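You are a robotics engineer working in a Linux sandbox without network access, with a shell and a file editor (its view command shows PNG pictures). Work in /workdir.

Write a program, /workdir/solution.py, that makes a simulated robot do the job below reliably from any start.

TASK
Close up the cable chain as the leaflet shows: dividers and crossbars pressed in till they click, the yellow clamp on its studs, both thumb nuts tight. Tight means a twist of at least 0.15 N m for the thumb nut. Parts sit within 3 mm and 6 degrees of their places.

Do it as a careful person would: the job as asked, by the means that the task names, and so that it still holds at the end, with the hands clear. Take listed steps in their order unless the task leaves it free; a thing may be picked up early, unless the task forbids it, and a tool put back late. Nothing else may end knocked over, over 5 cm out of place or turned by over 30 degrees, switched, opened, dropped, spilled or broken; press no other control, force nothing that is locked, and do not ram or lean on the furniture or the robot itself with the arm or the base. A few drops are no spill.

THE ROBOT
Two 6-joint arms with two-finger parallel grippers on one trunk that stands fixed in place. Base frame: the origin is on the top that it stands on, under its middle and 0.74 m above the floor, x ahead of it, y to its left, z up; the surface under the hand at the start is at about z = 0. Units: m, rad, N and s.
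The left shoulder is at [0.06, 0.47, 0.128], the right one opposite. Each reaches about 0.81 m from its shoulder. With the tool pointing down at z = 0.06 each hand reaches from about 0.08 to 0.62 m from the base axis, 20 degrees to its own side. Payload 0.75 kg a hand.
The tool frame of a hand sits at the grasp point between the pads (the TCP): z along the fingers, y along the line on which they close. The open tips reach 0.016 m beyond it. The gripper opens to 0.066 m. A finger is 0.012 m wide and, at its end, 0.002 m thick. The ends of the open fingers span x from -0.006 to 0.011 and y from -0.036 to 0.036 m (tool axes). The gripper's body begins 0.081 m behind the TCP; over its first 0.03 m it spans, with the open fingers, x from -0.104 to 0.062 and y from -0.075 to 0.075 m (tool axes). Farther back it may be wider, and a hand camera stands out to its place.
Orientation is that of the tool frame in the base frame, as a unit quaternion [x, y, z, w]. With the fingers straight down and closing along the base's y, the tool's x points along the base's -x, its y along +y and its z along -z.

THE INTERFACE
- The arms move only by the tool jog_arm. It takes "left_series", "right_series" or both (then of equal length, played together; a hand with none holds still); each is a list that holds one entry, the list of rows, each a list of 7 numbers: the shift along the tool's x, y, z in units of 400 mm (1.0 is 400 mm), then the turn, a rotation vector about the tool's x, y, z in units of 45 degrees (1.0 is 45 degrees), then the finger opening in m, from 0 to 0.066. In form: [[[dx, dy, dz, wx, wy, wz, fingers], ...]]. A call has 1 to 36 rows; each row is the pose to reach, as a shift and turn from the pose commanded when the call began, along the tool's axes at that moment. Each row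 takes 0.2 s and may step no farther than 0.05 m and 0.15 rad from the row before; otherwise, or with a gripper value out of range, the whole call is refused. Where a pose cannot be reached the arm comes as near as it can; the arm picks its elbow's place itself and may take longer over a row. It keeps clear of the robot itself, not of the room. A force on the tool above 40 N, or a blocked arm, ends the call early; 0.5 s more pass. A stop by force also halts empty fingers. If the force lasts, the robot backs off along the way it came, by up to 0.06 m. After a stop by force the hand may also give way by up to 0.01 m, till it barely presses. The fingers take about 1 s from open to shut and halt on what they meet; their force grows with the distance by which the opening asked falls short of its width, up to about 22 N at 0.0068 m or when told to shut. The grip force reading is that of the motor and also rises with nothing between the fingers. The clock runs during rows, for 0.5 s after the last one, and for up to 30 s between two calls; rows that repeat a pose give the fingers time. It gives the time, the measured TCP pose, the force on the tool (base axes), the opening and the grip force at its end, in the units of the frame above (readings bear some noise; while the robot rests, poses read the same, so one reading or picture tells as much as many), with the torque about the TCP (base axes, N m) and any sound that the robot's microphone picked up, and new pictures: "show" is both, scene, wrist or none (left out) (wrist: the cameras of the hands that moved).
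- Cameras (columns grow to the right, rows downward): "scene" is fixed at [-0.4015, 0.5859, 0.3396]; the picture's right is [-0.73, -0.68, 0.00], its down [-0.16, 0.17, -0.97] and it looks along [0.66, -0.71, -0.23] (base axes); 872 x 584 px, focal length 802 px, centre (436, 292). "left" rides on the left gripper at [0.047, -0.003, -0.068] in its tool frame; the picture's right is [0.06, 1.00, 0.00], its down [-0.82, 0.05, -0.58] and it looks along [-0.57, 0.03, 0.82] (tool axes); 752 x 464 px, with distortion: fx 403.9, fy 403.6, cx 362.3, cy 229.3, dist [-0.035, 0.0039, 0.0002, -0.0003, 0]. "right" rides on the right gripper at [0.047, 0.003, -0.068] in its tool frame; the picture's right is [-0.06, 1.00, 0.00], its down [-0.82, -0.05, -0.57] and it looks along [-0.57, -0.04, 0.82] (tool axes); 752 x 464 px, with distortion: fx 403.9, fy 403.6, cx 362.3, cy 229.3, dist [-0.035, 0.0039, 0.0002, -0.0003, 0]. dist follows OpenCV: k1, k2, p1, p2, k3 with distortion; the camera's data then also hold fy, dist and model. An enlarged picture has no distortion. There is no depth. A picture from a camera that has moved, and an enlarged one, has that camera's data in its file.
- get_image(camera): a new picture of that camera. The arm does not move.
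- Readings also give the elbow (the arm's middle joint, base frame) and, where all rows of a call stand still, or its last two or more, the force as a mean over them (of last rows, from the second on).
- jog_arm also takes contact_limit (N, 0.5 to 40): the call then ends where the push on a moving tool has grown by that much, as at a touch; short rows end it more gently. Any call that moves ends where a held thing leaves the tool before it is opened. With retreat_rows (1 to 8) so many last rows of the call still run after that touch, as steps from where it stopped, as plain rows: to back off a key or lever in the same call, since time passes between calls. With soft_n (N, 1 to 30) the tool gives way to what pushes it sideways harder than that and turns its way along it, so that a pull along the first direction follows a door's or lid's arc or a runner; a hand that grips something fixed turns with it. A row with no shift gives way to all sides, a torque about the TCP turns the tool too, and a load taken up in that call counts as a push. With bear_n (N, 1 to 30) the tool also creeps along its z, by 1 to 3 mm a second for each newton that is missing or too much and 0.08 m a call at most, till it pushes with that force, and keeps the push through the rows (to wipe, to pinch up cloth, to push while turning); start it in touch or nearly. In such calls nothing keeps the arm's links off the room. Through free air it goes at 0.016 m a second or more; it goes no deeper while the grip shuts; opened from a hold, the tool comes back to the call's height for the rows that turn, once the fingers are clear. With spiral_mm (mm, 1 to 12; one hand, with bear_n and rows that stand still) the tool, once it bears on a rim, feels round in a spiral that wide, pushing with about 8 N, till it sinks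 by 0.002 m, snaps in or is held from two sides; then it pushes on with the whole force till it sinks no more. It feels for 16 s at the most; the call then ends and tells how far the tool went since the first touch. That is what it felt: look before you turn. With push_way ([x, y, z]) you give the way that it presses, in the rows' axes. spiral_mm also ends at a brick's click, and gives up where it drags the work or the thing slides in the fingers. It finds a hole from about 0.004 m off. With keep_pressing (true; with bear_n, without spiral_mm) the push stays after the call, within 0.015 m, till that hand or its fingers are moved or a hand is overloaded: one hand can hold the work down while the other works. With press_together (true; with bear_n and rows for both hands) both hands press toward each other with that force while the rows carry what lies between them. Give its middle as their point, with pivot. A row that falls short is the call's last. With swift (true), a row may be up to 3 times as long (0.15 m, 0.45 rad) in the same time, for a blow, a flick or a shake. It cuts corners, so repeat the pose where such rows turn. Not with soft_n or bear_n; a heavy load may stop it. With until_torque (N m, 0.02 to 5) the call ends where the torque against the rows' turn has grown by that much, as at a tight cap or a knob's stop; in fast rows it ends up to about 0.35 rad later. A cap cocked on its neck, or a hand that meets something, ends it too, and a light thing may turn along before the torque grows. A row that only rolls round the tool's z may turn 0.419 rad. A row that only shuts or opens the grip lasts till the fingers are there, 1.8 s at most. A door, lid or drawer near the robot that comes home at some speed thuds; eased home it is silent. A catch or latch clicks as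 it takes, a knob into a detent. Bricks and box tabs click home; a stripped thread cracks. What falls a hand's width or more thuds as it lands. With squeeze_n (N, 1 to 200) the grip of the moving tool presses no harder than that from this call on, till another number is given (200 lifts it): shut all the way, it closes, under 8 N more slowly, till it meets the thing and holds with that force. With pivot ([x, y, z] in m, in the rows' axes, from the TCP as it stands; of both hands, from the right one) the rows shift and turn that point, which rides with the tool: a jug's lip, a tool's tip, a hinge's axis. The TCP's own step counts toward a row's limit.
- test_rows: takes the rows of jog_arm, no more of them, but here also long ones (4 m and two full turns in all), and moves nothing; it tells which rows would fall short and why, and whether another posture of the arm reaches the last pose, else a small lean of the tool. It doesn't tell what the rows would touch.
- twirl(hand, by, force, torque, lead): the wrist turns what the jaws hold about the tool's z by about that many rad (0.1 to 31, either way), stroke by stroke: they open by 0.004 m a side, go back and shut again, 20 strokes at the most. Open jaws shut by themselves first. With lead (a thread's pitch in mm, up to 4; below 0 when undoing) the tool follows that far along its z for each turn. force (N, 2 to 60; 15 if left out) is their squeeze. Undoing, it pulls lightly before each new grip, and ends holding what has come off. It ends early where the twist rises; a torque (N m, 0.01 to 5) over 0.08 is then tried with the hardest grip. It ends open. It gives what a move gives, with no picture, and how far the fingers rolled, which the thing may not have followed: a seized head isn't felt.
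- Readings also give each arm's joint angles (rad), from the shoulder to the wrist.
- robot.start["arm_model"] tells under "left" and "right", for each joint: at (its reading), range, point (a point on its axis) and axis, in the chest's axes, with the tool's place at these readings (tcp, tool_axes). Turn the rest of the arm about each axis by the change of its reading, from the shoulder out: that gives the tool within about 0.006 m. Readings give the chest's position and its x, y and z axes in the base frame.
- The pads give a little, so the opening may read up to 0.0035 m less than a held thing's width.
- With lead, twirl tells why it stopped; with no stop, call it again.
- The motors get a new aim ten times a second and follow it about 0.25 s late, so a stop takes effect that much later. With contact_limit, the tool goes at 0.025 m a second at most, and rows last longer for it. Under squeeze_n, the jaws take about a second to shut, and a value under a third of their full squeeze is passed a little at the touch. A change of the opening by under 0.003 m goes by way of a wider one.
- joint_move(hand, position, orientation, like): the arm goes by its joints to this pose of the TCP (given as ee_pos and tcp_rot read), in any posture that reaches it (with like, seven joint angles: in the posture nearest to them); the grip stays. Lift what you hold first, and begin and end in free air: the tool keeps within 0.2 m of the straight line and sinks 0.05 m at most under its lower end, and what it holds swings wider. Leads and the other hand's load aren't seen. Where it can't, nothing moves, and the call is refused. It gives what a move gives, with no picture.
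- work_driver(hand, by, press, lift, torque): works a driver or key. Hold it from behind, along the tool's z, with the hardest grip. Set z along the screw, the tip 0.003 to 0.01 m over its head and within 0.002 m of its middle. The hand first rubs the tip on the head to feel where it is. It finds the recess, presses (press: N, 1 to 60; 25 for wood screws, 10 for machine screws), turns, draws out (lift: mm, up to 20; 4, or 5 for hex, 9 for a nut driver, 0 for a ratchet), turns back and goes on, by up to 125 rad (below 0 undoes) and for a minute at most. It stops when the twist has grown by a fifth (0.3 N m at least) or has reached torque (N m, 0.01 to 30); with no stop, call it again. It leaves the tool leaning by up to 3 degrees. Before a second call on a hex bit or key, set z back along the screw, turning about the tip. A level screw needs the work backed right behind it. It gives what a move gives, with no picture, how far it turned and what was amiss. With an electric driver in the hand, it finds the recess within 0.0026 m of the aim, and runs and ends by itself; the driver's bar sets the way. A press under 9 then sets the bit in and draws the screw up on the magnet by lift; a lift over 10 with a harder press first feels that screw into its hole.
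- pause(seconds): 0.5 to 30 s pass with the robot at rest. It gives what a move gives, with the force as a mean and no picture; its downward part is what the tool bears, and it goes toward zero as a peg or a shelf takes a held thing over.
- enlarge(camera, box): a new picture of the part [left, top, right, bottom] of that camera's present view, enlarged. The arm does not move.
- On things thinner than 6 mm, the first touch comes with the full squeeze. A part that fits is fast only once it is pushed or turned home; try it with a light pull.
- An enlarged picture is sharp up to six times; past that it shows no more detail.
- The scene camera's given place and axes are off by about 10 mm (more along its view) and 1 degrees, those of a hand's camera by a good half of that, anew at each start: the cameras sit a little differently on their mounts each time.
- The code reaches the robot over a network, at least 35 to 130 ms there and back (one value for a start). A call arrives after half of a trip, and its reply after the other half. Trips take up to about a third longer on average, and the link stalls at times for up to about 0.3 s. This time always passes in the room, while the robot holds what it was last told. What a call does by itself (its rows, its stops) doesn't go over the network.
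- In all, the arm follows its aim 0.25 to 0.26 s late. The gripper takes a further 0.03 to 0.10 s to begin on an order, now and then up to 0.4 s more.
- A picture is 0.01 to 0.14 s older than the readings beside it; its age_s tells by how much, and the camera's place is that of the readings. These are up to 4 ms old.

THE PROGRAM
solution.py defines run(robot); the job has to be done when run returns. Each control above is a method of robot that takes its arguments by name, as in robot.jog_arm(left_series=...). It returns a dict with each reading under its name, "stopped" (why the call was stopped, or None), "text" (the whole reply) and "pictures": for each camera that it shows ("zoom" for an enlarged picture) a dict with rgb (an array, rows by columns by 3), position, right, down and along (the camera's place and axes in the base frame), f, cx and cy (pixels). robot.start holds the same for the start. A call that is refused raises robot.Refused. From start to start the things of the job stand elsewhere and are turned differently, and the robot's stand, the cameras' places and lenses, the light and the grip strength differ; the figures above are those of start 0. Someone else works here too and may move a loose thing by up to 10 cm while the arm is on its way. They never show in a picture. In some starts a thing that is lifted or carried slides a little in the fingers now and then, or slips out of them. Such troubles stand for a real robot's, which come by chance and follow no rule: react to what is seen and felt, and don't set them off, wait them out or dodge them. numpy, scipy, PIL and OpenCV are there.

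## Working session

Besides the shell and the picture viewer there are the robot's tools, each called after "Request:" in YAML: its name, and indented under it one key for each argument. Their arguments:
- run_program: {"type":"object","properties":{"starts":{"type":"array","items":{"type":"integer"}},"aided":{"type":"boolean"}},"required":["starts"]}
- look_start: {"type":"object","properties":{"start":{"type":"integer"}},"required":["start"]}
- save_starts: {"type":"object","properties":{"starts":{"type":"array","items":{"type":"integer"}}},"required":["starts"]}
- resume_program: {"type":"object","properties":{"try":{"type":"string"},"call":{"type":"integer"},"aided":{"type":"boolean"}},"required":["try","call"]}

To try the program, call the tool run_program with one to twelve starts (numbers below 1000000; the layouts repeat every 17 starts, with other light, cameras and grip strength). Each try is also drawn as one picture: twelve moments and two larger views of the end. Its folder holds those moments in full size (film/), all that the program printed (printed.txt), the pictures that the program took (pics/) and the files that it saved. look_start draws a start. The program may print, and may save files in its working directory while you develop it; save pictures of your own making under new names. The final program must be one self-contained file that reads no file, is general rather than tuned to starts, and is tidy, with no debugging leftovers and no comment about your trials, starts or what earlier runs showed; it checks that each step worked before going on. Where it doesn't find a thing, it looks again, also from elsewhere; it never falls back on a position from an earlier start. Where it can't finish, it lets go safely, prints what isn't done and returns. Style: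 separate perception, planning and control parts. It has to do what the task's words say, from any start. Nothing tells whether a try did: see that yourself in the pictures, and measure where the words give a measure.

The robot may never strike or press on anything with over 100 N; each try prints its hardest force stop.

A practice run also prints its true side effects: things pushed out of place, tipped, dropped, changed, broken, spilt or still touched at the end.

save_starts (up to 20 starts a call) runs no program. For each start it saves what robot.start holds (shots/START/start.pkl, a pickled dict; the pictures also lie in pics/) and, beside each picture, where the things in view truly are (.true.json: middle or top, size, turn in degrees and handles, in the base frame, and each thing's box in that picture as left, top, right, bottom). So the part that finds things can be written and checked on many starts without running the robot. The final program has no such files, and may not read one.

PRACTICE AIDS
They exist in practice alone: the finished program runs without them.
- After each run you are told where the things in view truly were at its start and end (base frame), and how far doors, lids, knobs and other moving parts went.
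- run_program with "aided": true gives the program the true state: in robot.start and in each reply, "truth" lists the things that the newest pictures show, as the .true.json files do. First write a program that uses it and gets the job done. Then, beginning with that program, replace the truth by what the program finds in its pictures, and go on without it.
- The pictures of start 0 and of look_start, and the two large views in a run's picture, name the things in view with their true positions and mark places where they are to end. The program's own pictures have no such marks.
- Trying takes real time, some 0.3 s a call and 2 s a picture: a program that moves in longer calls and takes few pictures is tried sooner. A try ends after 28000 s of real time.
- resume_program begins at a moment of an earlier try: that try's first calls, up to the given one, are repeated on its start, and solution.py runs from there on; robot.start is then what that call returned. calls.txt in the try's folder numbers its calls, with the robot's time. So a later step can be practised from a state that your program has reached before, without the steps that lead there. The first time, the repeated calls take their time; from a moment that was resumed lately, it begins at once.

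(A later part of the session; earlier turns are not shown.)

```bash
cd /workdir/dev; cat src/i_arm.py; cat src/j_job.py
```

```text
# ======================================================================================
# Control: moving a soft arm
# ======================================================================================

SHOULDER, WRIST_ROLL = np.eye(6)[[1, 5]]
TRIM_JOINTS = {(0, 4, 5): 1.0, (0, 3, 5): 0.7, (0, 2, 5): 0.3}    # and how finely they move


class Arm:
    """One arm's readings and moves. Its poses are true poses of the hand in the station's frame.

    Friction holds each joint until its command leads it by more than a band around a neutral
    value; at the shoulder both grow with the hand's reach. `bias` is a running correction to the
    neutral values, and `command` an estimate of the last command.
    """

    NEUTRAL = np.array([0.0, 0.0037, -0.006, 0.0, -0.0006, 0.0])
    BAND = np.array([0.0024, 0.0057, 0.007, 0.002, 0.0033, 0.003])
    NEUTRAL_BY_REACH, BAND_BY_REACH = -0.058 * SHOULDER, 0.029 * SHOULDER
    BIAS_RANGE = np.array([0.01, 0.008, 0.012, 0.02, 0.016, 0.012])
    STIFFNESS = np.array([270.0, 225.0])

    def __init__(self, robot, side, calibration, ear):
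        self.robot, self.side, self.calibration, self.ear = robot, side, calibration, ear
        self.kinematics = calibration.kinematics[side]
        self.opening = WIDE_OPEN
        self.bias = np.zeros(6)
        self.stopped = None
        self.read(robot.start)
        self.command = self.joints.copy()

    def read(self, reply):
        """Take over a reply; the joints are blended from the rounded pose and angles in it."""
        self.reply = reply
        angles = np.array(reply[self.side + '_joint angles'])[MOVING_JOINTS]
        tool, jacobian = self.kinematics.forward(angles)
        read = Rotation.from_quat(reply[self.side + '_tcp_rot']).as_rotvec()
        miss = np.r_[reply[self.side + '_ee_pos'] - tool[:3, 3],
                     rotvec_of(pose(rotvec=read) @ inverse(tool))]
        weighted = jacobian.T * [100, 100, 100, 1, 1, 1]
        self.joints = angles + np.linalg.solve(weighted @ jacobian + np.eye(6), weighted @ miss)
        self.gap = reply[self.side + '_finger_gap']
        self.twist = -np.dot(reply[self.side + '_moment'], tool[:3, 2])
        self.ear.listen(reply)

    def hand_at(self, joints):
        return inverse(self.calibration.station) @ self.calibration.hand(self.side, joints)[0]

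    @property
    def hand(self):
        return self.hand_at(self.joints)

    @property
    def fingertips(self):
        return carry(self.hand, FINGERTIP)

    @property
    def shoulder(self):
        return carry(inverse(self.calibration.station), self.kinematics.points[1])

    @property
    def folded(self):
        """Whether the hand is close to the arm's own foot, where the arm hardly gives way."""
        return self.joints[2] > 2.2

    @property
    def lag(self):
        return self.command - self.joints

    def posture(self, hand):
        """The joint readings at which the hand has this pose, or None if it is out of reach."""
        hand = self.calibration.station @ hand
        joints = self.calibration.joints(self.side, hand, self.kinematics.posture(hand))
        distance, angle = apart(self.calibration.hand(self.side, joints)[0], hand)
        limits = self.kinematics.limits
        inside = np.all((joints > limits[:, 0] + 0.08) & (joints < limits[:, 1] - 0.08))
        return joints if inside and joints[4] > 0.2 and distance < MM and angle < 0.5 else None

    def posture_near(self, hand, joints):
        """The joint readings next to the given ones that bring the hand closest to this pose."""
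        return self.calibration.joints(self.side, self.calibration.station @ hand, joints)

    def levers(self, joints):
        """How far the hand sinks with each joint's turn."""
        return -self.kinematics.forward(joints)[1][2]

    def lead_for(self, way=0.0, share=1.0, joints=None):
        """The lead that moves each joint the given way, or that rests it where that is zero."""
        reach = self.levers(self.joints if joints is None else joints)[1]
        return (self.NEUTRAL + self.NEUTRAL_BY_REACH * reach + self.bias
                + share * np.sign(way) * (self.BAND + self.BAND_BY_REACH * reach))

    def _learn_bias(self, change):
        self.bias = np.clip(self.bias + change, -self.BIAS_RANGE, self.BIAS_RANGE)

    def _rows(self, commands):
        """The commands with more put in between wherever a step is too long for one row."""
        rows, before = [], self.command
        for command in commands:
            distance, angle = apart(*(self.kinematics.forward(c)[0] for c in (before, command)))
            only_rolls = np.abs(command - before)[:5].max() < 1e-9
            count = 1 + int(max(distance / 0.049, angle / (23.5 if only_rolls else 8.4)))
            rows += list(np.linspace(before, command, count + 1)[1:])
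            before = command
        return rows

    def _series(self, commands):
        """Joint commands as the rows that the robot takes."""
        back = inverse(self.kinematics.forward(self.command)[0])
        twists = [twist_of(back @ self.kinematics.forward(c)[0]) for c in commands]
        return {self.side + '_series': [[
            [*(t[:3] / 0.4).tolist(), *(t[3:] / (np.pi / 4)).tolist(), float(self.opening)]
            for t in twists]]}

    def meets_itself(self, hand):
        """Whether the robot, to keep clear of itself, would refuse a pose or one next to it."""
        joints = self.posture(hand)
        if joints is None or joints[2] < 2.3:
            return False
        inward = unit((self.shoulder - hand[:3, 3]) * (1, 1, 0))
        joints = self.posture_near(shift(*(9 * inward - (0, 0, 4)) * MM) @ hand, joints)
        verdict = self.robot.test_rows(**self._series(np.linspace(self.command, joints, 4)[1:]))
        return bool(re.search('no clear posture|row 3: the arm would meet', verdict['text']))

    def _call(self, control, **arguments):
        try:
            self.read(control(**arguments))
        except self.robot.Refused as refusal:
            raise Mishap(f'{self.side} arm refused a move: {refusal}') from refusal

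    def anchor(self):
        """Rest the arm where it is by an absolute command, so that the command is known exactly."""
        self.command = self.joints + self.lead_for()
        tool = self.kinematics.forward(self.command)[0]
        self._call(self.robot.joint_move, hand=self.side, position=tool[:3, 3].tolist(),
                   orientation=Rotation.from_matrix(tool[:3, :3]).as_quat().tolist(),
                   like=np.insert(self.joints, 2, 0.0).tolist())

    def play(self, commands, **options):
        """Run through joint commands, one a row. Tells whether they ran to their end."""
        commands = self._rows(commands)
        for first in range(0, len(commands), 36):
            part = commands[first:first + 36]
            self._call(self.robot.jog_arm, **self._series(part), **options)
            self.command, self.stopped = part[-1], self.reply['stopped']
            if self.stopped or 'out of reach' in self.reply['text']:
                self.anchor()
                break
        return not self.stopped

    def must_play(self, commands):
        if not self.play(commands):
            raise Mishap(f'{self.side} arm {self.stopped}')

    def line(self, start, end, step):
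        """Postures that lead the tool in a straight line, starting and ending gently."""
        a, b = self.kinematics.forward(start)[0], self.kinematics.forward(end)[0]
        length = np.linalg.norm(b[:3, 3] - a[:3, 3])
        sweep = np.abs(end - start)
        rolling = max(sweep[3], abs(end[5] - start[5] - (end[0] - start[0])), sweep[5] - sweep[0])
        count = int(np.ceil(1.25 * max(length / step, apart(a, b)[1] / 7.5, rolling / 0.14, 0.1)))
        postures = []
        for share in np.arange(1, count + 1) / count:
            share = 0.5 * share + 0.5 * share * share * (3 - 2 * share)
            joints = start + share * (end - start)
            target = self.kinematics.forward(joints)[0]
            target[:3, 3] = a[:3, 3] + share * (b[:3, 3] - a[:3, 3])
            postures.append(self.kinematics.solve(target, joints))
        return postures

    def move(self, *hands, step=0.045):
        """Go through free air in straight lines, leading each joint as its friction asks."""
        path, before = [self.joints], self.hand
        for hand in hands:
            distance, angle = apart(before, hand)
            close = distance < 0.03 and angle < 10
            goal = self.posture_near(hand, path[-1]) if close else self.posture(hand)
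            if goal is None:
                raise Mishap(f'{self.side} arm cannot reach its goal')
            path += self.line(path[-1], goal, step)
            before = hand
        commands, way, held = [], np.zeros(6), self.joints
        for joints in path[1:]:
            moves = np.abs(joints - held) > 0.001
            way, held = np.where(moves, joints - held, way), np.where(moves, joints, held)
            commands.append(joints + self.lead_for(way, joints=joints))
        self.must_play(commands + commands[-1:])
        if apart(self.hand, hands[-1])[0] > 0.025:
            raise Mishap(f'{self.side} arm is held up')
        steady = (path[-1] - path[-4:][0]) * np.sign(way) > 0.01
        self._learn_bias(0.35 * (self.lag - self.lead_for(way)) * steady)

    def grip(self, opening):
        self.opening = opening
        self.must_play([self.command])

    def relax(self, bearing=0.0):
        """Stop pushing, wherever the hand is. With `bearing` near 1 it is about to sink."""
        self.must_play([self.joints + self.lead_for(SHOULDER, bearing)])

    def unwind(self):
        """Turn back any joint that stands near the end of its range."""
        limits = self.kinematics.limits
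        self.must_play([np.clip(self.command, limits[:, 0] + 0.15, limits[:, 1] - 0.15)])

    def landing(self, held, goal, radius):
        """How far from a goal a held frame would land if the shoulder alone lowered it.

        The third number is the turn about the vertical as an arc of the given radius. Also gives
        how the three change with each joint.
        """
        hand, goal = self.calibration.station @ self.hand, self.calibration.station @ goal
        jacobian = self.kinematics.forward(self.joints)[1]
        rates = jacobian[:3] + np.cross(jacobian[3:].T, hand[:3, :3] @ held[:3, 3]).T
        fall = np.c_[np.eye(2), -rates[:2, 1] / rates[2, 1]]
        miss = np.r_[fall @ (hand @ held - goal)[:3, 3], rotvec_of(hand @ held @ inverse(goal))[2]]
        scale = np.array([1, 1, radius])
        return miss * scale, np.vstack([fall @ rates, jacobian[5]]) * scale[:, None]

    def aim(self, held, goal, radius, tolerance=0.5 * MM, tries=10):
        """Trim the three joints best fit for it until the held frame would land on the goal.

        The robot overlooks tiny changes of its command, so each trim comes with a nudge to the
        shoulder that stays within that joint's friction.
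        """
        bias = self.bias
        for trim in range(tries):
            miss, rates = self.landing(held, goal, radius)
            if np.abs(miss).max() < tolerance * (1 + 0.06 * trim):
                return
            chosen = max(TRIM_JOINTS,
                         key=lambda three: TRIM_JOINTS[three] * abs(np.linalg.det(rates[:, three])))
            way = np.zeros(6)
            way[list(chosen)] = -np.linalg.solve(rates[:, chosen], miss)
            way *= np.abs(way) * np.linalg.norm(rates, axis=0) > 0.7 * tolerance
            command = self.joints + 0.9 * way + self.lead_for(way, 0.7)
            self.must_play([command - 0.008 * SHOULDER, command])
            self._learn_bias(0.25 * (self.lag - self.lead_for(way, 0.7)) * (way != 0))
        self.bias = bias

    def sink(self, depth, force=0.0):
        """Lower the hand by the shoulder alone, and press with a force where it is held up."""
        levers = self.levers(self.joints)
        way = SHOULDER * max(depth, 0.3 * MM) / levers[1]
        start = self.joints + self.lead_for(way)
        way[1:3] += force * levers[1:3] / self.STIFFNESS
        self.must_play([start + way / 2, start + way])
        overshoot = max(0.0, self.lead_for(way)[1] - self.lag[1])
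        self._learn_bias(-0.5 * overshoot * SHOULDER)

    def slide(self, way, force):
        """Shift the hand some way while it presses down with a force."""
        goal = self.posture_near(way @ self.hand, self.joints)
        lead = self.lead_for(goal - self.joints)
        lead[1:3] += force * self.levers(self.joints)[1:3] / self.STIFFNESS
        self.must_play(np.linspace(self.joints, goal, 11) + lead)

    def roll(self, angle, pace=0.4, **options):
        """Turn the hand about its own axis, `pace` rad a row. Tells whether it got there."""
        count = max(1, int(np.ceil(abs(angle) / pace)))
        end = self.command + WRIST_ROLL * angle
        return self.play(np.linspace(self.command, end, count + 1)[1:], **options)


# ======================================================================================
# The job
# ======================================================================================

# Fingertip places (mm), headings and leans of the left hand in the base frame, mirrored for the
# right one: where it looks at the bench from, and where it waits.
OUTLOOKS = [(330, 270, 250, 90, 20), (380, 330, 250, -20, 15), (170, 100, 230, 0, 20),
            (310, 340, 250, -90, 20), (220, 230, 250, -135, 20), (340, 130, 190, -180, 15)]
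PARKING = (300, 420, 220, -45, 0)
SEARCH_GRID = [(x * MM, y * MM, 0.0) for x in (90, 230, 370, 510) for y in range(-520, 521, 130)]
BEHIND_CHAIN = np.array([0.085, -0.08, 0.0])
SEARCH_STOPS = 80
DRAGGABLE_HEIGHT = 0.028
TRIES = 8


def attempt(step, *arguments):
    """Do a step and give what went wrong, or None.

    An unforeseen error counts as a mishap too, so that the arms are always left safe.
    """
    try:
        step(*arguments)
    except Exception as mishap:
        print(mishap)
        return mishap
    return None


class Job:
    """Surveys the bench and then fills the seats in the leaflet's order."""

    def __init__(self, robot):
        start = robot.start
        self.calibration = Calibration({
            side: Kinematics(start['arm_model'][side], start['chest position']) for side in SIDES})
        self.bench, self.ear = Bench(self.calibration), Ear()
        self.arms = [Arm(robot, side, self.calibration, self.ear) for side in SIDES]
        self.planner = Planner(self.bench, self.arms)
        self.workers = {arm: Worker(arm, self.bench, self.planner) for arm in self.arms}
        self.busy = None
        self.open_seats = {kind: list(seats) for kind, seats in SEATS.items()}

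    def mirrored(self, arm, x, y, z, yaw, lean):
        side = 1 if arm.side == 'left' else -1
        hand = downward(x * MM, side * y * MM, z * MM, side * yaw, lean)
        return inverse(self.calibration.station) @ hand

    def park(self):
        if self.busy:
            self.busy.travel(self.mirrored(self.busy.arm, *PARKING))
            self.busy = None

    def use(self, arm):
        """The arm's worker, once the other arm is out of the way."""
        if self.busy is not self.workers[arm]:
            self.park()
            self.busy = self.workers[arm]
        return self.busy

    def tour(self, arm):
        """Look around with one hand until its camera and the station are known."""
        eye, views = self.workers[arm].eye, []
        for offset in ((0, 0, 0, 0, 0), (-30, -30, -20, 15, -10), (-50, 20, 10, -20, -5)):
            for outlook in OUTLOOKS:
                arm.move(self.mirrored(arm, *np.add(outlook, offset)))
                views.append(eye.shoot())
            arm.move(self.mirrored(arm, *PARKING))
            if eye.find_mount(views[-6::3]) and self.bench.find_station(views[-6:]):
                return views
        raise Mishap('the cable chain was not found')

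    def survey(self):
        left, right = self.arms
        left.anchor()
        right.anchor()
        right.move(self.mirrored(right, *PARKING))
        views = self.tour(left) + self.tour(right)
        self.bench.find_leaflet(views)
        for kind in SEATS:
            self.bench.discover(views, kind)

    def search(self, kind, stops):
        """Look for a missing part from place to place, beginning where it was lost."""
        near = self.bench.last_lost.get(kind, BEHIND_CHAIN) * (1, 1, 0)
        grid = sorted(carry(inverse(self.calibration.station), SEARCH_GRID),
                      key=lambda point: np.linalg.norm(point - near))
        missing = self.bench.missing(kind)
        self.bench.unsought.discard(kind)
        for point, yaw in list(itertools.product([near, *grid], (180, 45)))[:stops]:
            if lookout := self.planner.lookout(point, yaw):
                worker = self.use(lookout[0])
                worker.arm.opening = WIDE_OPEN
                worker.travel(lookout[1])
                self.bench.discover([worker.look()], kind, anyhow=True)
                if self.bench.missing(kind) < missing:
                    return

    def take_stock(self, kind):
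        """Look for a part that has just gone missing, and everywhere if no other one is left."""
        if self.bench.missing(kind) > 0 and not self.bench.movable(kind):
            self.search(kind, SEARCH_STOPS)
        elif self.bench.missing(kind) > 0 and kind in self.bench.unsought:
            self.search(kind, 4)
        if not self.bench.movable(kind):
            trouble = 'cannot be lifted' if self.bench.of(kind) else 'was not found'
            raise Impasse(f'a {kind.name} {trouble}')

    def free(self, part):
        """Drag a part that the fingers cannot get around into the open."""
        part.failed_holds = []
        for _ in range(2):
            arm, hand, way = self.planner.freeing(part)
            worker, before = self.use(arm), part.placed
            worker.look_at(part, hand, 0.04)
            if part.kind.alike(before, part.placed, 3 * MM, 8):
                worker.drag(hand, way, part)
                return worker.inspect(part)

    def fetch(self, parts, plan_for):
        """Take up one of the parts, planning anew as long as it is not where it was seen."""
        for _ in range(6):
            plan = plan_for(parts)
            if plan is None:
                self.free(parts[0])
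            elif len(plan.part.failed_holds) > 1 and plan.part.top < DRAGGABLE_HEIGHT:
                self.free(plan.part)
            elif (worker := self.use(plan.arm)).approach(plan):
                worker.pick(plan)
                return worker, plan
        raise Mishap(f'the {parts[0].kind.name} cannot be taken')

    def hand_over(self, giver):
        """Pass the load to the other hand, which takes it by its top. Gives that hand's worker."""
        (taker,) = set(self.workers.values()) - {giver}
        hand, between, grip = self.planner.handover(giver.arm, giver.grip, taker.arm,
                                                    giver.load.kind)
        giver.travel(hand)
        try:
            taker.take_over(giver, between, grip)
        finally:
            self.busy, holder = (giver, taker) if taker.load else (taker, giver)
            attempt(self.busy.back_off)
            self.use(holder.arm)
        return taker

    def shelve(self, worker, plan):
        """Put the part just taken on the rack, turning it upright if the plan has no goal."""
        if plan.goal is None:
            self.hand_over(worker).put_away()
        else:
            worker.lay_down(plan.goal)

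    def candidates(self, kind):
        """The loose parts to choose from: one that lies in the chain has to be taken first."""
        parts = self.bench.movable(kind)
        return [part for part in parts if kind in CLICKING and abs(part.placed[0, 3]) < 0.06
                and -0.25 < part.placed[1, 3] < 0.2] or parts

    def deliver(self, kind, seat):
        """Bring a part into the mouth of a seat, by way of the rack if need be."""
        for part in self.planner.in_the_way(kind, seat):
            self.shelve(*self.fetch([part], self.planner.set_aside))
        for _ in range(5):
            worker, plan = self.fetch(self.candidates(kind),
                                      lambda parts: self.planner.delivery(parts, seat))
            if plan.final:
                worker.insert(plan.goal)
                if kind is DIVIDERS:
                    worker.press()
                part = worker.release()
                if kind is CLAMPS:
                    part.placed = seat
                if kind is not NUTS and not self.ear.has_clicked:
                    worker.inspect(part)
                return part
            self.shelve(worker, plan)
        raise Mishap(f'the {kind.name} cannot be brought to its place')

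    @staticmethod
    def in_mouth(part, seat):
        """Whether a part needs nothing more than to be pressed or screwed home."""
        lowered = shift(z=-np.clip((part.placed - seat)[2, 3], 0, part.kind.engaged)) @ part.placed
        return not part.stuck and part.kind.alike(lowered, seat, 3 * MM, 8)

    def is_home(self, part, seat):
        if part.kind in CLICKING:
            return self.ear.has_clicked
        return part.kind.alike(part.placed, seat, 2.5 * MM, 4)

    def press_at(self, part, seat, along=0.0):
        """Press once on a part in its seat, some share of the way from its middle to an end."""
        kind = part.kind
        point = carry(seat, (0, along * kind.radius * (kind is not DIVIDERS), kind.model.high[2]))
        point[2] += max(0.0, (part.placed - seat)[2, 3])
        yaw = heading(seat) + kind.holds[0][3]
        arm, hand = self.planner.touching(point, (yaw, yaw + 180), part) or (None, None)
        if arm:
            self.use(arm).press_on(hand, part)
        return arm

    def press_home(self, part, seat):
        """Press on a part in the mouth of its seat, in the middle and then toward its ends."""
        kind = part.kind
        for along in (0.0, 0.7, -0.7):
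            if self.is_home(part, seat):
                return
            if not self.in_mouth(part, seat):
                raise Mishap(f'the {kind.name} is not in its place')
            if self.press_at(part, seat, along) and not self.ear.has_clicked:
                self.busy.inspect(part)
        if not self.is_home(part, seat):
            part.stuck = True
            if part.astray and kind.flank:
                part.placed = part.placed @ turn(y=180)
            raise Mishap(f'the {kind.name} does not go home')

    def screw_home(self, nut, seat):
        arm, start, stroke = self.planner.strokes(seat[:3, 3] + (0, 0, 4 * MM))
        worker = self.use(arm)
        worker.screw(nut, start, stroke)
        nut.placed = seat
        worker.inspect(nut)
        if not self.is_home(nut, seat):
            raise Mishap('the nut is not down on the clamp')

    def fit_part(self, kind, seat):
        """Put one part in its seat and make it fast."""
        self.take_stock(kind)
        begun = [part for part in self.bench.of(kind) if self.in_mouth(part, seat)]
        part = begun[0] if begun else self.deliver(kind, seat)
        (self.screw_home if kind is NUTS else self.press_home)(part, seat)
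        part.placed = seat
        self.bench.loose.remove(part)
        self.bench.fitted.append(part)

    def recover(self):
        """After a mishap: put down what is still held, open the fingers and lift the hand."""
        worker = self.busy
        if worker is None:
            return
        arm, part = worker.arm, worker.load
        if worker.holds_load:
            attempt(worker.put_away)
        if worker.load:
            self.bench.lose(part, arm.fingertips)
            worker.load = None
        arm.anchor()
        arm.grip(min(max(arm.opening, arm.gap + 2 * RELEASE_MARGINS[-1]), WIDE_OPEN))
        arm.unwind()
        if arm.fingertips[2] < TRAVEL_HEIGHT - 5 * MM:
            worker.rise(TRAVEL_HEIGHT - arm.fingertips[2])

    def persist(self, step, *arguments):
        """Do a step, trying again after mishaps. Tells whether that succeeded."""
        self.ear.await_click()
        for _ in range(TRIES):
            mishap = attempt(step, *arguments)
            if mishap is None or isinstance(mishap, Impasse):
                return mishap is None
            attempt(self.recover)
        return False

    def has_popped(self):
        """Whether fewer parts were heard to snap in and stay than have been fitted."""
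        return self.ear.snapped_in < sum(part.kind in CLICKING for part in self.bench.fitted)

    def work(self):
        self.survey()
        for kind, seats in self.open_seats.items():
            seats[:] = [seat for seat in seats if not self.persist(self.fit_part, kind, seat)]
            for part in self.bench.fitted:
                if part.kind is kind and kind in CLICKING and self.has_popped():
                    self.persist(self.press_at, part, part.placed)
            if seats:
                break

    def report(self):
        undone = [f'{len(seats)} {kind.name}(s)'
                  for kind, seats in self.open_seats.items() if seats]
        undone += ['a part that popped out again'] * self.has_popped()
        print(f'Not fitted: {", ".join(undone)}.' if undone else 'The cable chain is closed up.')


def run(robot):
    job = Job(robot)
    attempt(job.work)
    job.persist(job.park)
    job.report()
```

```bash
cd /workdir/dev; cat tc.sh ev2.sh; ./tc.sh 064_start232 400 440 "NONE" | cut -c1-220
```

```text
#!/bin/bash
awk -F'[][ ]' -v a=$2 -v b=$3 '$2>=a && $2<=b' /workdir/runs/$1/trace.txt | grep -v "${4:-sight}" | tr -s ' ' | cut -c1-150
grep -h "=====\|DROPPED\|TRUTH\|MISHAP\|found\|SEARCH\|TOOK\|OVERTURNED\|heard\|Error\|left the tool\|force\|reach" /workdir/runs/$1*/trace.txt | tr -s ' ' | sed 's/array//g; s/\[ /[/g' | cut -c1-${2:-130}
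[401 576s p81] roll True j 2.43 twist 0.00 gap 22.6 [ -58.4 -215.2 47.5]
[405 585s p81] roll True j 2.45 twist 0.04 gap 22.3 [ -58.4 -215.1 46.7]
[409 594s p81] roll True j 2.46 twist 0.05 gap 22.3 [ -58.1 -215.2 45.9]
[412 599s p81] move r off [ 0.2 -0.9 -3. ] bias [ 2. -8. 3. -1. -2. 3.]
[415 602s p81] aim 3 calls [-0.4 -0.4 0. ]
[416 603s p81] sink 0.8 0N tips [ -56.1 -216. 41.3] F [-5.3 -3.9 0.9]
[417 604s p81] move r off [ 1.1 0.6 -2.4] bias [ 3. -8. 3. -1. -1. 3.]
[418 605s p81] aim 1 calls [-0.2 -0.1 0. ]
[419 606s p81] sink 0.9 0N tips [ -56.6 -215.6 43. ] F [-2.9 -3.3 1.1]
[421 611s p81] roll True j 2.43 twist 0.05 gap 22.3 [ -58.5 -215.5 42.1]
[425 620s p81] roll True j 2.43 twist 0.09 gap 22.3 [ -58.2 -214.3 41.4]
[427 624s p81] ! stopped in row 8 (right hand): the force on the tool passed its limit at 52 N (the reading None
[428 625s p81] MISHAP the fingers catch on something beside the nut
[428 625s p81] RECOVER
[432 628s p81] move r off [-0.9 -0.1 3.2] bias [ 3. -5. 4. -1. -3. 3.]
[432 628s p81] ===== thumb nut [ -58. -215. 42.]
[432 628s p81] screw
[433 635s p81] move r off [0.7 1.7 1.9] bias [ 3. -4. 4. -1. -2. 3.]
[434 635s p82] sight 0.76 416 [0.3 0.1 0.2]
[434 635s p82] fit thumb nut 0.86 142 at [ -58. -215. 42.8] change [ 0. -0.1 -5.2 0.1 -0. -13.3]
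[435 636s p82] move r off [-0.4 1. -0. ] bias [ 3. -3. 3. -1. 0. 3.]
[436 637s p82] aim 1 calls [-0.1 0. 0. ]
[437 638s p82] sink 9.6 0N tips [ -55.2 -216. 46.1] F [-2.3 -1.4 0.7]
[439 643s p82] roll True j 2.44 twist 0.11 gap 22.3 [ -58.2 -215.2 44.1]
```

```bash
cd /workdir/dev; cat spy.py; cat lg.py; grep -h "roll " /workdir/runs/064_*/trace.txt | tr -s ' ' | sed 's/\[ /[/' | awk '{print $NF}' | tr -d ']' | sort -n | head -30 | tr '\n' ' '
```

```text
import pickle, time, traceback
np.set_printoptions(precision=1,suppress=True,linewidth=220)
def tw(t): v=twist_of(t); return np.r_[v[:3]*1000,np.degrees(v[3:])]
def extra(r):
    return ' | '.join(l for l in r['text'].split('\n') if not l.startswith(('left_','right_','stopped','chest','time_s','left joints','right joints')))
TRACE=open('trace.txt','w'); SPY=None; LIMIT=1400
def say(*a):
    print('[%d %.0fs p%d]'%(len(SPY.log),SPY.last['time_s'],SPY.pics),*a,file=TRACE,flush=True)
class Spy:
    def __init__(s,r):
        global SPY; SPY=s; s._r=r; s.start=r.start; s.Refused=r.Refused; s.log=[]; s.last=r.start; s.pics=0
    def __getattr__(s,name):
        def call(**kw):
            if s.last['time_s']>LIMIT: raise TimeoutError
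            r=getattr(s._r,name)(**kw); s.last=r if 'time_s' in r else s.last; s.pics+=len(r.get('pictures',{}))
            s.log.append((name,kw,{**{k:v for k,v in r.items() if k!='pictures'},'shown':list(r.get('pictures',{}))}))
            if name not in('get_image','test_rows') and (r['stopped'] or 'heard' in r['text'] or 'reach' in r['text']): say('   !',(r['stopped'] or '')[:90],extra(r)[:160] if not r['stopped'] else r.get('heard'))
            return r
        return call
    def save(s): pickle.dump(s.log,open('log.pkl','wb'))
def hook(cls,name,after=None,before=None):
    f=getattr(cls,name)
    def g(self,*a,**k):
        if before: before(self,*a,**k)
        r=f(self,*a,**k)
        if after: after(self,r,*a,**k)
        return r
    setattr(cls,name,g)
KINDS=list(SEATS); SNAPS=[]; JOB=None
def state(job):
    c=job.calibration; b=job.bench; P=lambda L:[(KINDS.index(p.kind),p.placed,p.failed_holds) for p in L]
    return dict(cal=(c.state.copy(),c.doubt.copy(),c.first_guess,dict(c.last_joints)),loose=P(b.loose),fitted=P(b.fitted),leaflet=b.leaflet,
        arms=[dict(opening=a.opening,bias=a.bias.copy(),command=a.command,joints=a.joints,gap=a.gap) for a in job.arms],
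        workers=[(w.eye.mount,w.load and KINDS.index(w.load.kind),w.grip) for w in job.workers.values()],busy=job.busy and job.arms.index(job.busy.arm),
        sounds=list(job.ear.sounds),call=len(SPY.log),pic=SPY.pics)
def restore(job,st):
    c=job.calibration; b=job.bench; c.state,c.doubt,c.first_guess,c.last_joints=pickle.loads(pickle.dumps(st['cal']))
    def P(L):
        out=[]
        for k,pl,f in L: out.append(Part(KINDS[k],pl)); out[-1].failed_holds=list(f)
        return out
    b.loose,b.fitted,b.leaflet=P(st['loose']),P(st['fitted']),st['leaflet']
    job.ear.sounds[:]=st.get('sounds',['snap']*sum(p.kind in CLICKING for p in b.fitted))
    for a,d in zip(job.arms,st['arms']): a.__dict__.update(pickle.loads(pickle.dumps(d)))
    for w,(m,l,g) in zip(job.workers.values(),st['workers']): w.eye.mount,w.grip=m,g; w.load=None if l is None else Part(KINDS[l],np.eye(4))
    job.busy=None if st['busy'] is None else job.workers[job.arms[st['busy']]]
    for k,seats in job.open_seats.items(): seats[:]=[s for s in seats if not any(p.kind is k and np.allclose(p.placed[:3,3],s[:3,3],atol=.004) for p in b.fitted)]
def keep(job): global JOB; JOB=job
hook(Job,'__init__',lambda j,r,*a: keep(j))
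hook(Eye,'shoot',lambda e,r: SNAPS.append(dict(state(JOB),side=e.arm.side,tag='pic')))
def _fit_part(j,kind,seat): SNAPS.append(dict(state(j),tag='part')); say('=====',kind.name,seat[:3,3]*1000)
hook(Job,'fit_part',before=_fit_part)
hook(Job,'survey',lambda j,r: say('survey',tw(j.calibration.station),[j.bench.missing(k) for k in KINDS],'leaflet',None if j.bench.leaflet is None else tw(j.bench.leaflet),*['\n    %s %s'%(p.kind.name,tw(p.placed)) for p in j.bench.loose if p.kind is not DIVIDERS]))
def _learn(b,view,fit):
    if fit.count: say('    sight %.2f %d'%(fit.support,fit.count),tw(inverse(fit.placed)@view.hand)[:3]-tw(view.hand)[:3])
hook(Bench,'_learn',before=_learn)
QUIET=[]
hook(Bench,'discover',lambda b,r,views,kind,**k: [JOB.busy and say('    found',p.kind.name,tw(p.placed),'tilt %.0f'%tilt(p.placed)) for p in b.loose[QUIET.pop():]],lambda b,*a,**k: QUIET.append(len(b.loose)))
hook(Bench,'fit',lambda b,r,view,part,*a,**k: b.calibration.last_joints and JOB.busy and not QUIET and say('    fit',part.kind.name,*(('%.2f %d'%(r.support,r.count),'at',r.placed[:3,3]*1000,'change',tw(inverse(part.placed)@r.placed)) if r else ('NONE at',part.placed[:3,3]*1000))))
hook(Worker,'approach',before=lambda w,p: say(' approach',w.arm.side,'cost %.1f margin %.0f final %s'%(p.cost,p.margin*1000,p.final),'part',p.part.placed[:3,3]*1000,'hold',carry(inverse(p.grip),FINGERTIP)*1000,'yaw %.0f>%.0f lean %.0f'%(heading(p.grasp@DOWN),heading(p.goal@inverse(p.grip)@DOWN),np.degrees(np.arcsin((p.goal@inverse(p.grip))[2,0]))) if p.goal is not None else 'OVERTURNED'))
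hook(Worker,'pick',lambda w,r,p: say(' picked gap %.1f'%(w.arm.gap*1000),tw(w.grip@inverse(p.grip))))
GOAL=None
def _ins(w,goal): global GOAL; GOAL=goal
hook(Worker,'insert',before=_ins); hook(Worker,'lay_down',before=_ins)
def _rel(a):
    w=JOB.workers[a]
    return ('load',np.r_[(a.hand@w.grip-GOAL)[:3,3]*1000,np.degrees(rotvec_of(a.hand@w.grip@inverse(GOAL)))]) if w.load and GOAL is not None else ('tips',a.fingertips*1000)
N0=0
def _aim0(a,*x,**k): global N0; N0=len(SPY.log)
hook(Arm,'aim',lambda a,r,held,goal,radius,**k: say('    aim %d calls'%(len(SPY.log)-N0),a.landing(held,goal,radius)[0]*1000),_aim0)
hook(Arm,'sink',lambda a,r,depth,force=0: say('    sink %.1f %dN'%(depth*1000,force),*_rel(a),'F',np.array(a.reply[a.side+'_wrist_force'])))
hook(Arm,'roll',lambda a,r,angle,**k: angle>0 and say('    roll',r,'j %.2f twist %.2f gap %.1f'%(a.joints[5],a.twist,a.gap*1000),carry(a.hand,(0,0,.016))*1000))
hook(Worker,'tighten',lambda w,r: say('  tighten',r,'twist %.2f'%w.arm.twist))
for _n in ('release','lay_down','press_on','inspect','screw'): hook(Worker,_n,before=lambda w,*a,_n=_n: say(' ',_n))
hook(Job,'recover',before=lambda j: say(' RECOVER')); hook(Job,'search',before=lambda j,k,n: say(' SEARCH',k.name,j.bench.last_lost.get(k,BEHIND_CHAIN)*1000))
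_mi=Mishap.__init__
def _mishap(s,*a): _mi(s,*a); say(' MISHAP',*a)
Mishap.__init__=_mishap
_attempt=attempt
def attempt(step,*a):
    r=_attempt(step,*a)
    if r is not None and not isinstance(r,Mishap): say('Error',''.join(traceback.format_exception(r)))
    return r
_run=run
def run(robot):
    robot=Spy(robot); t=time.process_time()
    try: (globals().get('go') or _run)(robot)
    except Exception as e: say(traceback.format_exc()); print('CRASH',repr(e))
    finally:
        robot.save(); pickle.dump(SNAPS,open('snaps.pkl','wb')); print('calls',len(robot.log),'pics',robot.pics,'cpu %.0f'%(time.process_time()-t))
hook(Arm,'move',lambda a,r,*h,**k: say('    move',a.side[0],'off',(a.hand-h[-1])[:3,3]*1000,'bias',(a.bias*1000).round()))
hook(Arm,'meets_itself',lambda a,r,h: r and say('    self-collision',h[:3,3]*1000))
hook(Worker,'take_over',lambda w,r,g,b,grip: say(' TOOK OVER gap %.1f %.1f'%(w.arm.gap*1000,g.arm.gap*1000),tw(inverse(g.arm.hand@b)@w.arm.hand),w.arm.joints,g.arm.joints))
hook(Planner,'way_out',lambda p,r,part: r.any() and say('    way out',r*1000))
import pickle,sys,glob,numpy as np
np.set_printoptions(precision=1,suppress=True,linewidth=200)
L=pickle.load(open(glob.glob('/workdir/runs/'+sys.argv[1]+'*')[0]+'/log.pkl','rb'))
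for k in range(int(sys.argv[2]),int(sys.argv[3])+1):
    n,kw,r=L[k-1]
    if n!='jog_arm': print(k,n); continue
    h='left' if 'left_series' in kw else 'right'; rows=np.array(kw[h+'_series'][0])*[400,400,400,45,45,45,1000]
    print(k,h[0],len(rows),rows[-1],'pos',np.array(r[h+'_ee_pos'])*1000,'F',r[h+'_wrist_force'],'gap',r[h+'_finger_gap'],'q',np.round(r[h+'_joint angles'],2).tolist(),r['stopped'] or '',[l for l in r['text'].split('\n') if not l.startswith(('left','right','chest','time'))])
                              
```

```bash
cd /workdir/dev; cat src/a_head.py; sed -n 1,144p src/c_models.py
```

```text
"""Close up a cable chain: dividers, crossbars, hose clamp and thumb nuts.

The arms are soft and read their own pose only roughly, so every precise move is steered by the
hand cameras: solid models of the parts are fitted to the edges in a picture, and the hand is
moved by the difference between where a part is and where it belongs.
"""
import functools
import itertools
import re

import cv2
import numpy as np
from scipy.spatial.transform import Rotation

MM = 0.001
NEVER = np.inf


class Mishap(Exception):
    """A step did not go as planned."""


class Impasse(Mishap):
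    """A step cannot be done, and trying it again would not help."""


# ======================================================================================
# Geometry: poses are 4 x 4 matrices
# ======================================================================================

def pose(position=(0, 0, 0), rotvec=(0, 0, 0)):
    t = np.eye(4)
    t[:3, :3] = Rotation.from_rotvec(rotvec).as_matrix()
    t[:3, 3] = position
    return t


def shift(x=0.0, y=0.0, z=0.0):
    return pose((x, y, z))


def turn(x=0.0, y=0.0, z=0.0):
    """A turn by a rotation vector in degrees."""
    return pose(rotvec=np.radians([x, y, z]))


def inverse(t):
    back = np.eye(4)
    back[:3, :3] = t[:3, :3].T
    back[:3, 3] = -t[:3, :3].T @ t[:3, 3]
    return back


def carry(t, points):
    return np.asarray(points) @ t[:3, :3].T + t[:3, 3]


def rotvec_of(t):
    return Rotation.from_matrix(t[:3, :3]).as_rotvec()


def twist_of(t):
    return np.r_[t[:3, 3], rotvec_of(t)]


def apart(a, b):
    """Distance and angle in degrees between two poses."""
    between = inverse(a) @ b
    return np.linalg.norm(between[:3, 3]), np.degrees(np.linalg.norm(rotvec_of(between)))


def heading(t):
    """Direction in degrees of a pose's x axis, seen from above."""
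    return np.degrees(np.arctan2(t[1, 0], t[0, 0]))


def tilt(t):
    """Angle in degrees between a pose's z axis and the vertical."""
    return np.degrees(np.arccos(np.clip(t[2, 2], -1, 1)))


def wrap(angle, period=360.0):
    return (angle + period / 2) % period - period / 2


def unit(v):
    return v / np.maximum(np.linalg.norm(v, axis=-1, keepdims=True), 1e-12)


# The station is the chain with its hoses and end plate, and the rack in front of it. Its frame
# lies on the table under the middle of the chain, x across the chain and y along it. Sizes: mm.
PITCH = 60
OPEN_LINKS = (-150, -90, -30, 30, 90)
CLOSED_LINK = 150
SLOTS = [(x, y) for y in (90, -30, -150) for x in (17, -17)]
RACK_X = -150
RACK_TOP = 11
RACK_PLACES = (110, 66, 22, -22, -66, -110)
STUDS = [(-58, -215), (58, -215)]
WALL_TOP = 54


def link_solids(y):
    solids = [box('floor', (-50, 50), around(y, 30), (2, 8))]
    for s in (-1, 1):
        side = [(-19.5, 0), (19.5, 0), (29.8, 14.4), (29.8, 39.6), (25.2, 46), (-25.2, 46),
                (-29.8, 39.6), (-29.8, 14.4)]
        solids.append(prism('plate', np.add(side, (y, 0)), 0, s * 50, s * 57))
        for t in (-1, 1):
            tooth = np.array([(7.5, 46), (25.2, 46), (19.5, 54), (8.5, 54), (7.5, 53)]) * (t, 1)
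            solids.append(prism('plate', tooth + (y, 0), 0, s * 50, s * 57))
        solids.append(rod('plate', (y - PITCH / 2, 25), 21, 0, s * 57, s * 58.8))
        solids.append(rod('pin', (y - PITCH / 2, 25), 6, 0, s * 58.8, s * 60, 12))
    return solids


def station_model():
    solids = [solid for y in (CLOSED_LINK, *OPEN_LINKS) for solid in link_solids(y)]
    solids += [box('hole', around(x, 5.1), around(y, 15), (7, 8.01)) for x, y in SLOTS]
    solids += [box('stud', around(RACK_X, 15), around(y, 5.1), (RACK_TOP - 1, RACK_TOP + 0.01))
               for y in RACK_PLACES]
    for colour, x in (('blue', -34), ('green', 0), ('red', 34)):
        solids.append(rod(colour, (x, 16), 8, 1, -250, 200))
        for y, s in ((200, 1), (-250, -1)):
            solids.append(rod('brass', (x, 16), 8.8, 1, y, y + s * 12))
            solids.append(rod('brass', (x, 16), 6.3, 1, y + s * 12, y + s * 24))
    for s, stud in zip((-1, 1), STUDS):
        solids += [rod('stud', stud, 3, 2, 15.6, 47.6, 12),
                   box('steel', (s * 57, s * 74.5), around(CLOSED_LINK, 29), (0, 4.4)),
                   box('steel', (s * 50.3, s * 56.5), (-200, -181), (3, 39.7)),
                   box('grey', (s * 49, s * 57), around(CLOSED_LINK, 14.2), (46, 53.6))]
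    return Model(solids + [
        box('grey', (-49, 49), around(CLOSED_LINK, 21.8), (46.4, 53.6)),
        box('yellow', (-72, 72), around(-215, 24), (3, 15.6)),
        box('steel', (-75, 75), (-262, -181), (0, 3)),
        box('rack', around(RACK_X, 34), (-125, 125), (3, RACK_TOP)),
        box('rack', around(RACK_X, 34), (-139, 139), (0, 3)),
        box('shade', (-50, 50), (-181, 165), (-1, 0.05))])


def fingers_model(gap):
    """Both fingers in the hand's frame at an opening in m."""
    half, solids = gap / 2 / MM, []
    for s in (-1, 1):
        tip = [(-2.55, 0, 16), (7.55, 0, 16), (7.55, 1.5, 16), (-2.55, 1.5, 16)]
        root = [(-22.9, 5.66, -40), (18.3, 5.66, -40), (18.3, 27.1, -40), (-22.9, 27.1, -40)]
        solids.append(Solid('finger', *(np.add(ring, (0, half, 0)) * (1, s, 1)
                                        for ring in (tip, root))))
        solids.append(box('unknown', (-30, 22), (s * (half + 5), s * (half + 60)), (-47, -37)))
    return Model(solids)


STATION = station_model()
BAR_RESTS = Model([box('wood', (-185, 75), around(y, 16), (0, 8)) for y in (300, 360)])
FINGERTIP = np.array([2.5, 0, 16]) * MM

# Each loose part has its frame in its middle, with z up when it is fitted.
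DIVIDER = Model([
    prism('orange', [(-13, -15), (13, -15), (13, 19), (10, 22), (-10, 22), (-13, 19)], 1, -2, 2),
    box('orange', (-7, 7), (-2, 2), (-22, -15))])
CROSSBAR = Model([box('grey', (-10.9, 10.9), (-49, 49), (-3.7, 3.7)),
                  box('grey', (-7.1, 7.1), (49, 57), (-3.8, 3.8)),
                  box('grey', (-7.1, 7.1), (-57, -49), (-3.8, 3.8))])
CLAMP = Model([box('yellow', (-12, 12), (-72, 72), (0, 9))]
              + [box('yellow', (-12, 12), y, (-9, 0))
                 for y in ((-72, -42.4), (-25.6, -8.4), (8.4, 25.6), (42.4, 72))]
              + [rod('bore', (0, y), 3.55, 2, 8, 9.01, 16) for y in (-58, 58)])
NUT = Model([rod('nut', (0, 0), 12.05, 2, -3, 8, 12), rod('brass', (0, 0), 9.1, 2, -8, -3, 12),
             rod('hole', (0, 0), 3.3, 2, 7, 8.01, 12)])

# The leaflet is a folded card with its frame in the middle of its front foot.
LEAFLET = Model([prism('paper', [(0, 0), (193, 0), (128, 265)], 1, -210, 210)])

# The fixed parts of the robot, in the base frame.
ROBOT = Model([rod('unknown', (0, 0), 47, 2, 0, 45, 12), rod('unknown', (0, 0), 36, 2, 0, 100, 12),
               prism('unknown', [(-20, 90), (20, 90), (-130, 500), (-170, 500)], 1, -20, 20)]
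              + [rod('unknown', (60, y), radius, 2, 0, top, 12) for y in (-470, 470)
                 for radius, top in ((108, 15), (56, 170))])

SIDES = ('left', 'right')
MOVING_JOINTS = [0, 1, 3, 4, 5, 6]
DOWN = np.diag([-1.0, 1.0, -1.0, 1.0])
WIDE_OPEN = 0.066


class Kinematics:
    """An arm's chain of joints as the robot describes it."""

    def __init__(self, description, chest):
        self.rest, self.limits, points, axes = (np.array(description[key])[MOVING_JOINTS]
                                                for key in ('at', 'range', 'point', 'axis'))
        self.points, self.axes = points + chest, unit(axes)
        self.skews = np.cross(np.eye(3), self.axes[:, None])
        tool = Rotation.from_matrix(np.array(description['tool_axes']).T)
        self.tool = pose(np.add(description['tcp'], chest), tool.as_rotvec())

    def forward(self, joints):
        """The tool's pose and its Jacobian in the base frame."""
        t, step, points, axes = np.eye(4), np.eye(4), np.zeros((6, 3)), np.zeros((6, 3))
        for k, (angle, skew) in enumerate(zip(joints - self.rest, self.skews)):
            points[k], axes[k] = carry(t, self.points[k]), t[:3, :3] @ self.axes[k]
            step[:3, :3] = np.eye(3) + np.sin(angle) * skew + (1 - np.cos(angle)) * skew @ skew
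            step[:3, 3] = self.points[k] - step[:3, :3] @ self.points[k]
            t = t @ step
        t = t @ self.tool
        return t, np.vstack([np.cross(axes, t[:3, 3] - points).T, axes.T])

    def solve(self, target, joints):
        """The joint angles next to the given ones that come closest to the target."""
        joints = joints.copy()
        for _ in range(25):
            reached, jacobian = self.forward(joints)
            miss = np.r_[target[:3, 3] - reached[:3, 3], rotvec_of(target @ inverse(reached))]
            if np.abs(miss).max() < 1e-5:
                break
            step = np.linalg.solve(jacobian.T @ jacobian + 1e-6 * np.eye(6), jacobian.T @ miss)
            joints += step / max(1.0, np.abs(step).max() / 0.5)
        return joints

    def posture(self, target):
        """The joint angles for a pose, with the elbow up and the wrist bent its usual way."""
        way = target[:3, 3] - self.points[0]
        rest_way = self.tool[:3, 3] - self.points[0]
        swing = wrap(np.arctan2(way[1], way[0]) - np.arctan2(rest_way[1], rest_way[0]), 2 * np.pi)
        joints = np.array([self.rest[0] + swing * self.axes[0, 2], 0.4, 1.2, 0.0, 1.5, 0.0])
        roll = rotvec_of(inverse(self.forward(joints)[0]) @ target)[2]
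        joints[5] = roll * np.sign(self.axes[5] @ self.tool[:3, 2])
        joints = self.solve(target, joints)
        if joints[4] < 0:
            joints[3:] = joints[3] + np.pi, -joints[4], joints[5] + np.pi
        return wrap(joints, 2 * np.pi)
```

```bash
cd /workdir/dev; grep -h " roll " /workdir/runs/06[24]_*/trace.txt | sed 's/.*\[//; s/\]//' | awk '{print $3}' | sort -n | head -40 | tr '\n' ' '; echo; ./tc.sh 064_start232 372 470 "sight" | cut -c1-120; grep -n "def strokes" -A32 src/h_plan.py
```

```text
41.3 41.4 41.8 41.8 41.9 41.9 42. 42. 42. 42. 42. 42. 42. 42.1 42.1 42.2 42.2 42.2 42.2 42.2 42.2 42.2 42.2 42.3 42.3 42.4 42.4 42.4 42.4 42.4 42.4 42.4 42.5 42.5 42.5 42.5 42.5 42.6 42.6 42.6 
[372 528s p77] fit thumb nut 1.00 119 at [ -73.6 -300.7 8. ] change [ 0.3 0.2 0.7 0.4 -0.1 -1.6]
[373 530s p77] move r off [-1.3 -0.8 -1.4] bias [ 2. -8. 6. -1. -3. -1.]
[374 530s p78] fit thumb nut 0.97 173 at [ -73.6 -300.6 8. ] change [ 0. 0.1 -0. -0.1 -0.1 -0.3]
[375 531s p78] move r off [-0.5 -0.3 -2.5] bias [ 2. -8. 7. -1. -3. 1.]
[378 534s p78] move r off [-0.4 -0.2 -4.2] bias [ 2. -8. 6. -1. -1. 1.]
[378 534s p78] picked gap 22.9 [-0.7 0. -2.5 0. -0.6 0. ]
[379 539s p78] move r off [-0.5 0.3 -2.9] bias [ 2. -8. 6. -1. -0. 1.]
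[380 539s p79] fit thumb nut 0.91 165 at [ -58.9 -214.4 77.9] change [-0.3 -0. -0.4 0.1 -0.1 -0.3]
[381 540s p79] move r off [-0.8 -0. -2.6] bias [ 2. -8. 6. -1. -2. 1.]
[382 540s p80] fit thumb nut 0.94 164 at [ -58.9 -214.9 58.6] change [ 0. 0. -0. 0. -0. -0.1]
[383 541s p80] aim 1 calls [-0.4 -0.2 -0. ]
[384 542s p80] sink 5.3 0N load [-0.6 -0.5 10.1 -0.5 1. -0.5] F [-0.8 1. 3. ]
[385 543s p80] sink 1.6 3N load [-0.3 -0.1 6.3 -0.7 1.3 -0.5] F [-0.4 0.7 4.6]
[385 543s p80] release
[388 546s p80] move r off [-1.3 -0.6 -3.1] bias [ 2. -8. 5. -1. -1. 1.]
[388 546s p80] screw
[389 551s p80] move r off [-0.9 -0.4 -1.4] bias [ 2. -8. 4. -1. -1. 0.]
[390 551s p81] fit thumb nut 0.99 155 at [ -58.1 -215. 48. ] change [ 0.2 -0.2 -0.3 -1. -0.9 -0.4]
[391 553s p81] move r off [-0.5 -0.4 -2.2] bias [ 2. -8. 3. -1. -0. 0.]
[393 558s p81] roll True j 2.43 twist 0.04 gap 22.9 [ -58.3 -215.3 49.6]
[397 567s p81] roll True j 2.43 twist 0.03 gap 22.9 [ -58.1 -214.7 48.4]
[401 576s p81] roll True j 2.43 twist 0.00 gap 22.6 [ -58.4 -215.2 47.5]
[405 585s p81] roll True j 2.45 twist 0.04 gap 22.3 [ -58.4 -215.1 46.7]
[409 594s p81] roll True j 2.46 twist 0.05 gap 22.3 [ -58.1 -215.2 45.9]
[412 599s p81] move r off [ 0.2 -0.9 -3. ] bias [ 2. -8. 3. -1. -2. 3.]
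[415 602s p81] aim 3 calls [-0.4 -0.4 0. ]
[416 603s p81] sink 0.8 0N tips [ -56.1 -216. 41.3] F [-5.3 -3.9 0.9]
[417 604s p81] move r off [ 1.1 0.6 -2.4] bias [ 3. -8. 3. -1. -1. 3.]
[418 605s p81] aim 1 calls [-0.2 -0.1 0. ]
[419 606s p81] sink 0.9 0N tips [ -56.6 -215.6 43. ] F [-2.9 -3.3 1.1]
[421 611s p81] roll True j 2.43 twist 0.05 gap 22.3 [ -58.5 -215.5 42.1]
[425 620s p81] roll True j 2.43 twist 0.09 gap 22.3 [ -58.2 -214.3 41.4]
[427 624s p81] ! stopped in row 8 (right hand): the force on the tool passed its limit at 52 N (the reading None
[428 625s p81] MISHAP the fingers catch on something beside the nut
[428 625s p81] RECOVER
[432 628s p81] move r off [-0.9 -0.1 3.2] bias [ 3. -5. 4. -1. -3. 3.]
[432 628s p81] ===== thumb nut [ -58. -215. 42.]
[432 628s p81] screw
[433 635s p81] move r off [0.7 1.7 1.9] bias [ 3. -4. 4. -1. -2. 3.]
[434 635s p82] fit thumb nut 0.86 142 at [ -58. -215. 42.8] change [ 0. -0.1 -5.2 0.1 -0. -13.3]
[435 636s p82] move r off [-0.4 1. -0. ] bias [ 3. -3. 3. -1. 0. 3.]
[436 637s p82] aim 1 calls [-0.1 0. 0. ]
[437 638s p82] sink 9.6 0N tips [ -55.2 -216. 46.1] F [-2.3 -1.4 0.7]
[439 643s p82] roll True j 2.44 twist 0.11 gap 22.3 [ -58.2 -215.2 44.1]
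[443 650s p82] ! stopped in row 3 (right hand): the torque grew by the amount asked; the commanded pose is None
[444 651s p82] roll False j -1.65 twist -0.02 gap 22.3 [ -58.6 -214.4 44. ]
[449 657s p82] tighten True twist 0.31
[452 660s p82] move r off [-0.8 -0.2 0.1] bias [ 3. -2. 2. -1. 1. 3.]
[452 660s p82] inspect
[453 661s p82] move r off [-1.2 -0.7 -0.2] bias [ 3. -1. -0. -1. 2. 2.]
[454 661s p83] fit thumb nut 0.92 143 at [ -58. -215. 42.] change [-0. 0. -0. -0.3 0.1 -6.7]
[454 661s p83] ===== thumb nut [ 58. -215. 42.]
[465 661s p83] approach right cost 0.2 margin 6 final True part [ -74.5 -381.1 7.4] hold [-2.5 0. -2. ] yaw 156>105 lean
[466 665s p83] move r off [-1. 1. 1.5] bias [ 2. -1. -1. -1. 2. 2.]
[467 665s p84] fit thumb nut 0.99 123 at [ -74.6 -380.9 7.7] change [-0. 0.3 0.2 -0.5 0.4 5.2]
[468 666s p84] move r off [-0. 0.6 1.1] bias [ 0. -1. 1. 0. -1. -2.]
[469 666s p85] fit thumb nut 0.99 177 at [ -74.6 -381.3 7.6] change [-0.2 -0.4 -0. -0.1 0. 0. ]
[470 668s p85] move r off [0.8 0.6 0.3] bias [ 0. -1. 2. 0. -2. -1.]
286:    def strokes(self, point):
287-        """For turning a nut with the fingertips at a point: the arm, its pose at the beginning
288-        of a stroke, and the longest stroke that keeps the hand clear of the leaflet."""
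289-        def is_free(joints, hand):
290-            room = clearance(carry(hand, BODY), self.bench.known(), 0.01)
291-            return joints[2] > STRAIGHT_ELBOW and room > 2 * MM
292-
293-        hands = [shift(*point) @ turn(z=yaw) @ DOWN @ shift(z=-FINGERTIP[2])
294-                 for yaw in range(0, 360, 15)]
295-        options = []
296-        for arm in self.arms:
297-            postures = sorted(((joints, hand) for hand in hands
298-                               if (joints := arm.posture(hand)) is not None),
299-                              key=lambda posture: posture[0][5])
300-            for free, span in itertools.groupby(postures, lambda posture: is_free(*posture)):
301-                span = list(span)
302-                facets = min((len(span) - 1) // 2, 9)
303-                if free and facets:
304-                    joints, hand = span[(len(span) - 1 - 2 * facets) // 2]
305-                    stroke = facets * NUT_FACET
306-                    options.append((1 / stroke + max(0.0, 0.6 - joints[2]), arm, hand, stroke))
307-        if not options:
308-            raise Mishap('no arm can turn the nut')
309-        return cheapest(options)[1:]
310-
311-    def lookout(self, point, preferred_yaw):
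312-        """An arm and a pose from which its camera looks down on a point, or None."""
313-        options = []
314-        for arm, yaw, (lean, cost) in itertools.product(self.arms, range(0, 360, 45),
315-                                                        ((20, 0.0), (0, 0.5), (-20, 1.5))):
316-            hand = downward(0, 0, 0, yaw, lean)
317-            hand = shift(*(point - carry(hand, (-0.035, 0, 0.15)))) @ hand
318-            cost += self.strain(arm, hand) + abs(wrap(yaw - preferred_yaw)) / 90
```

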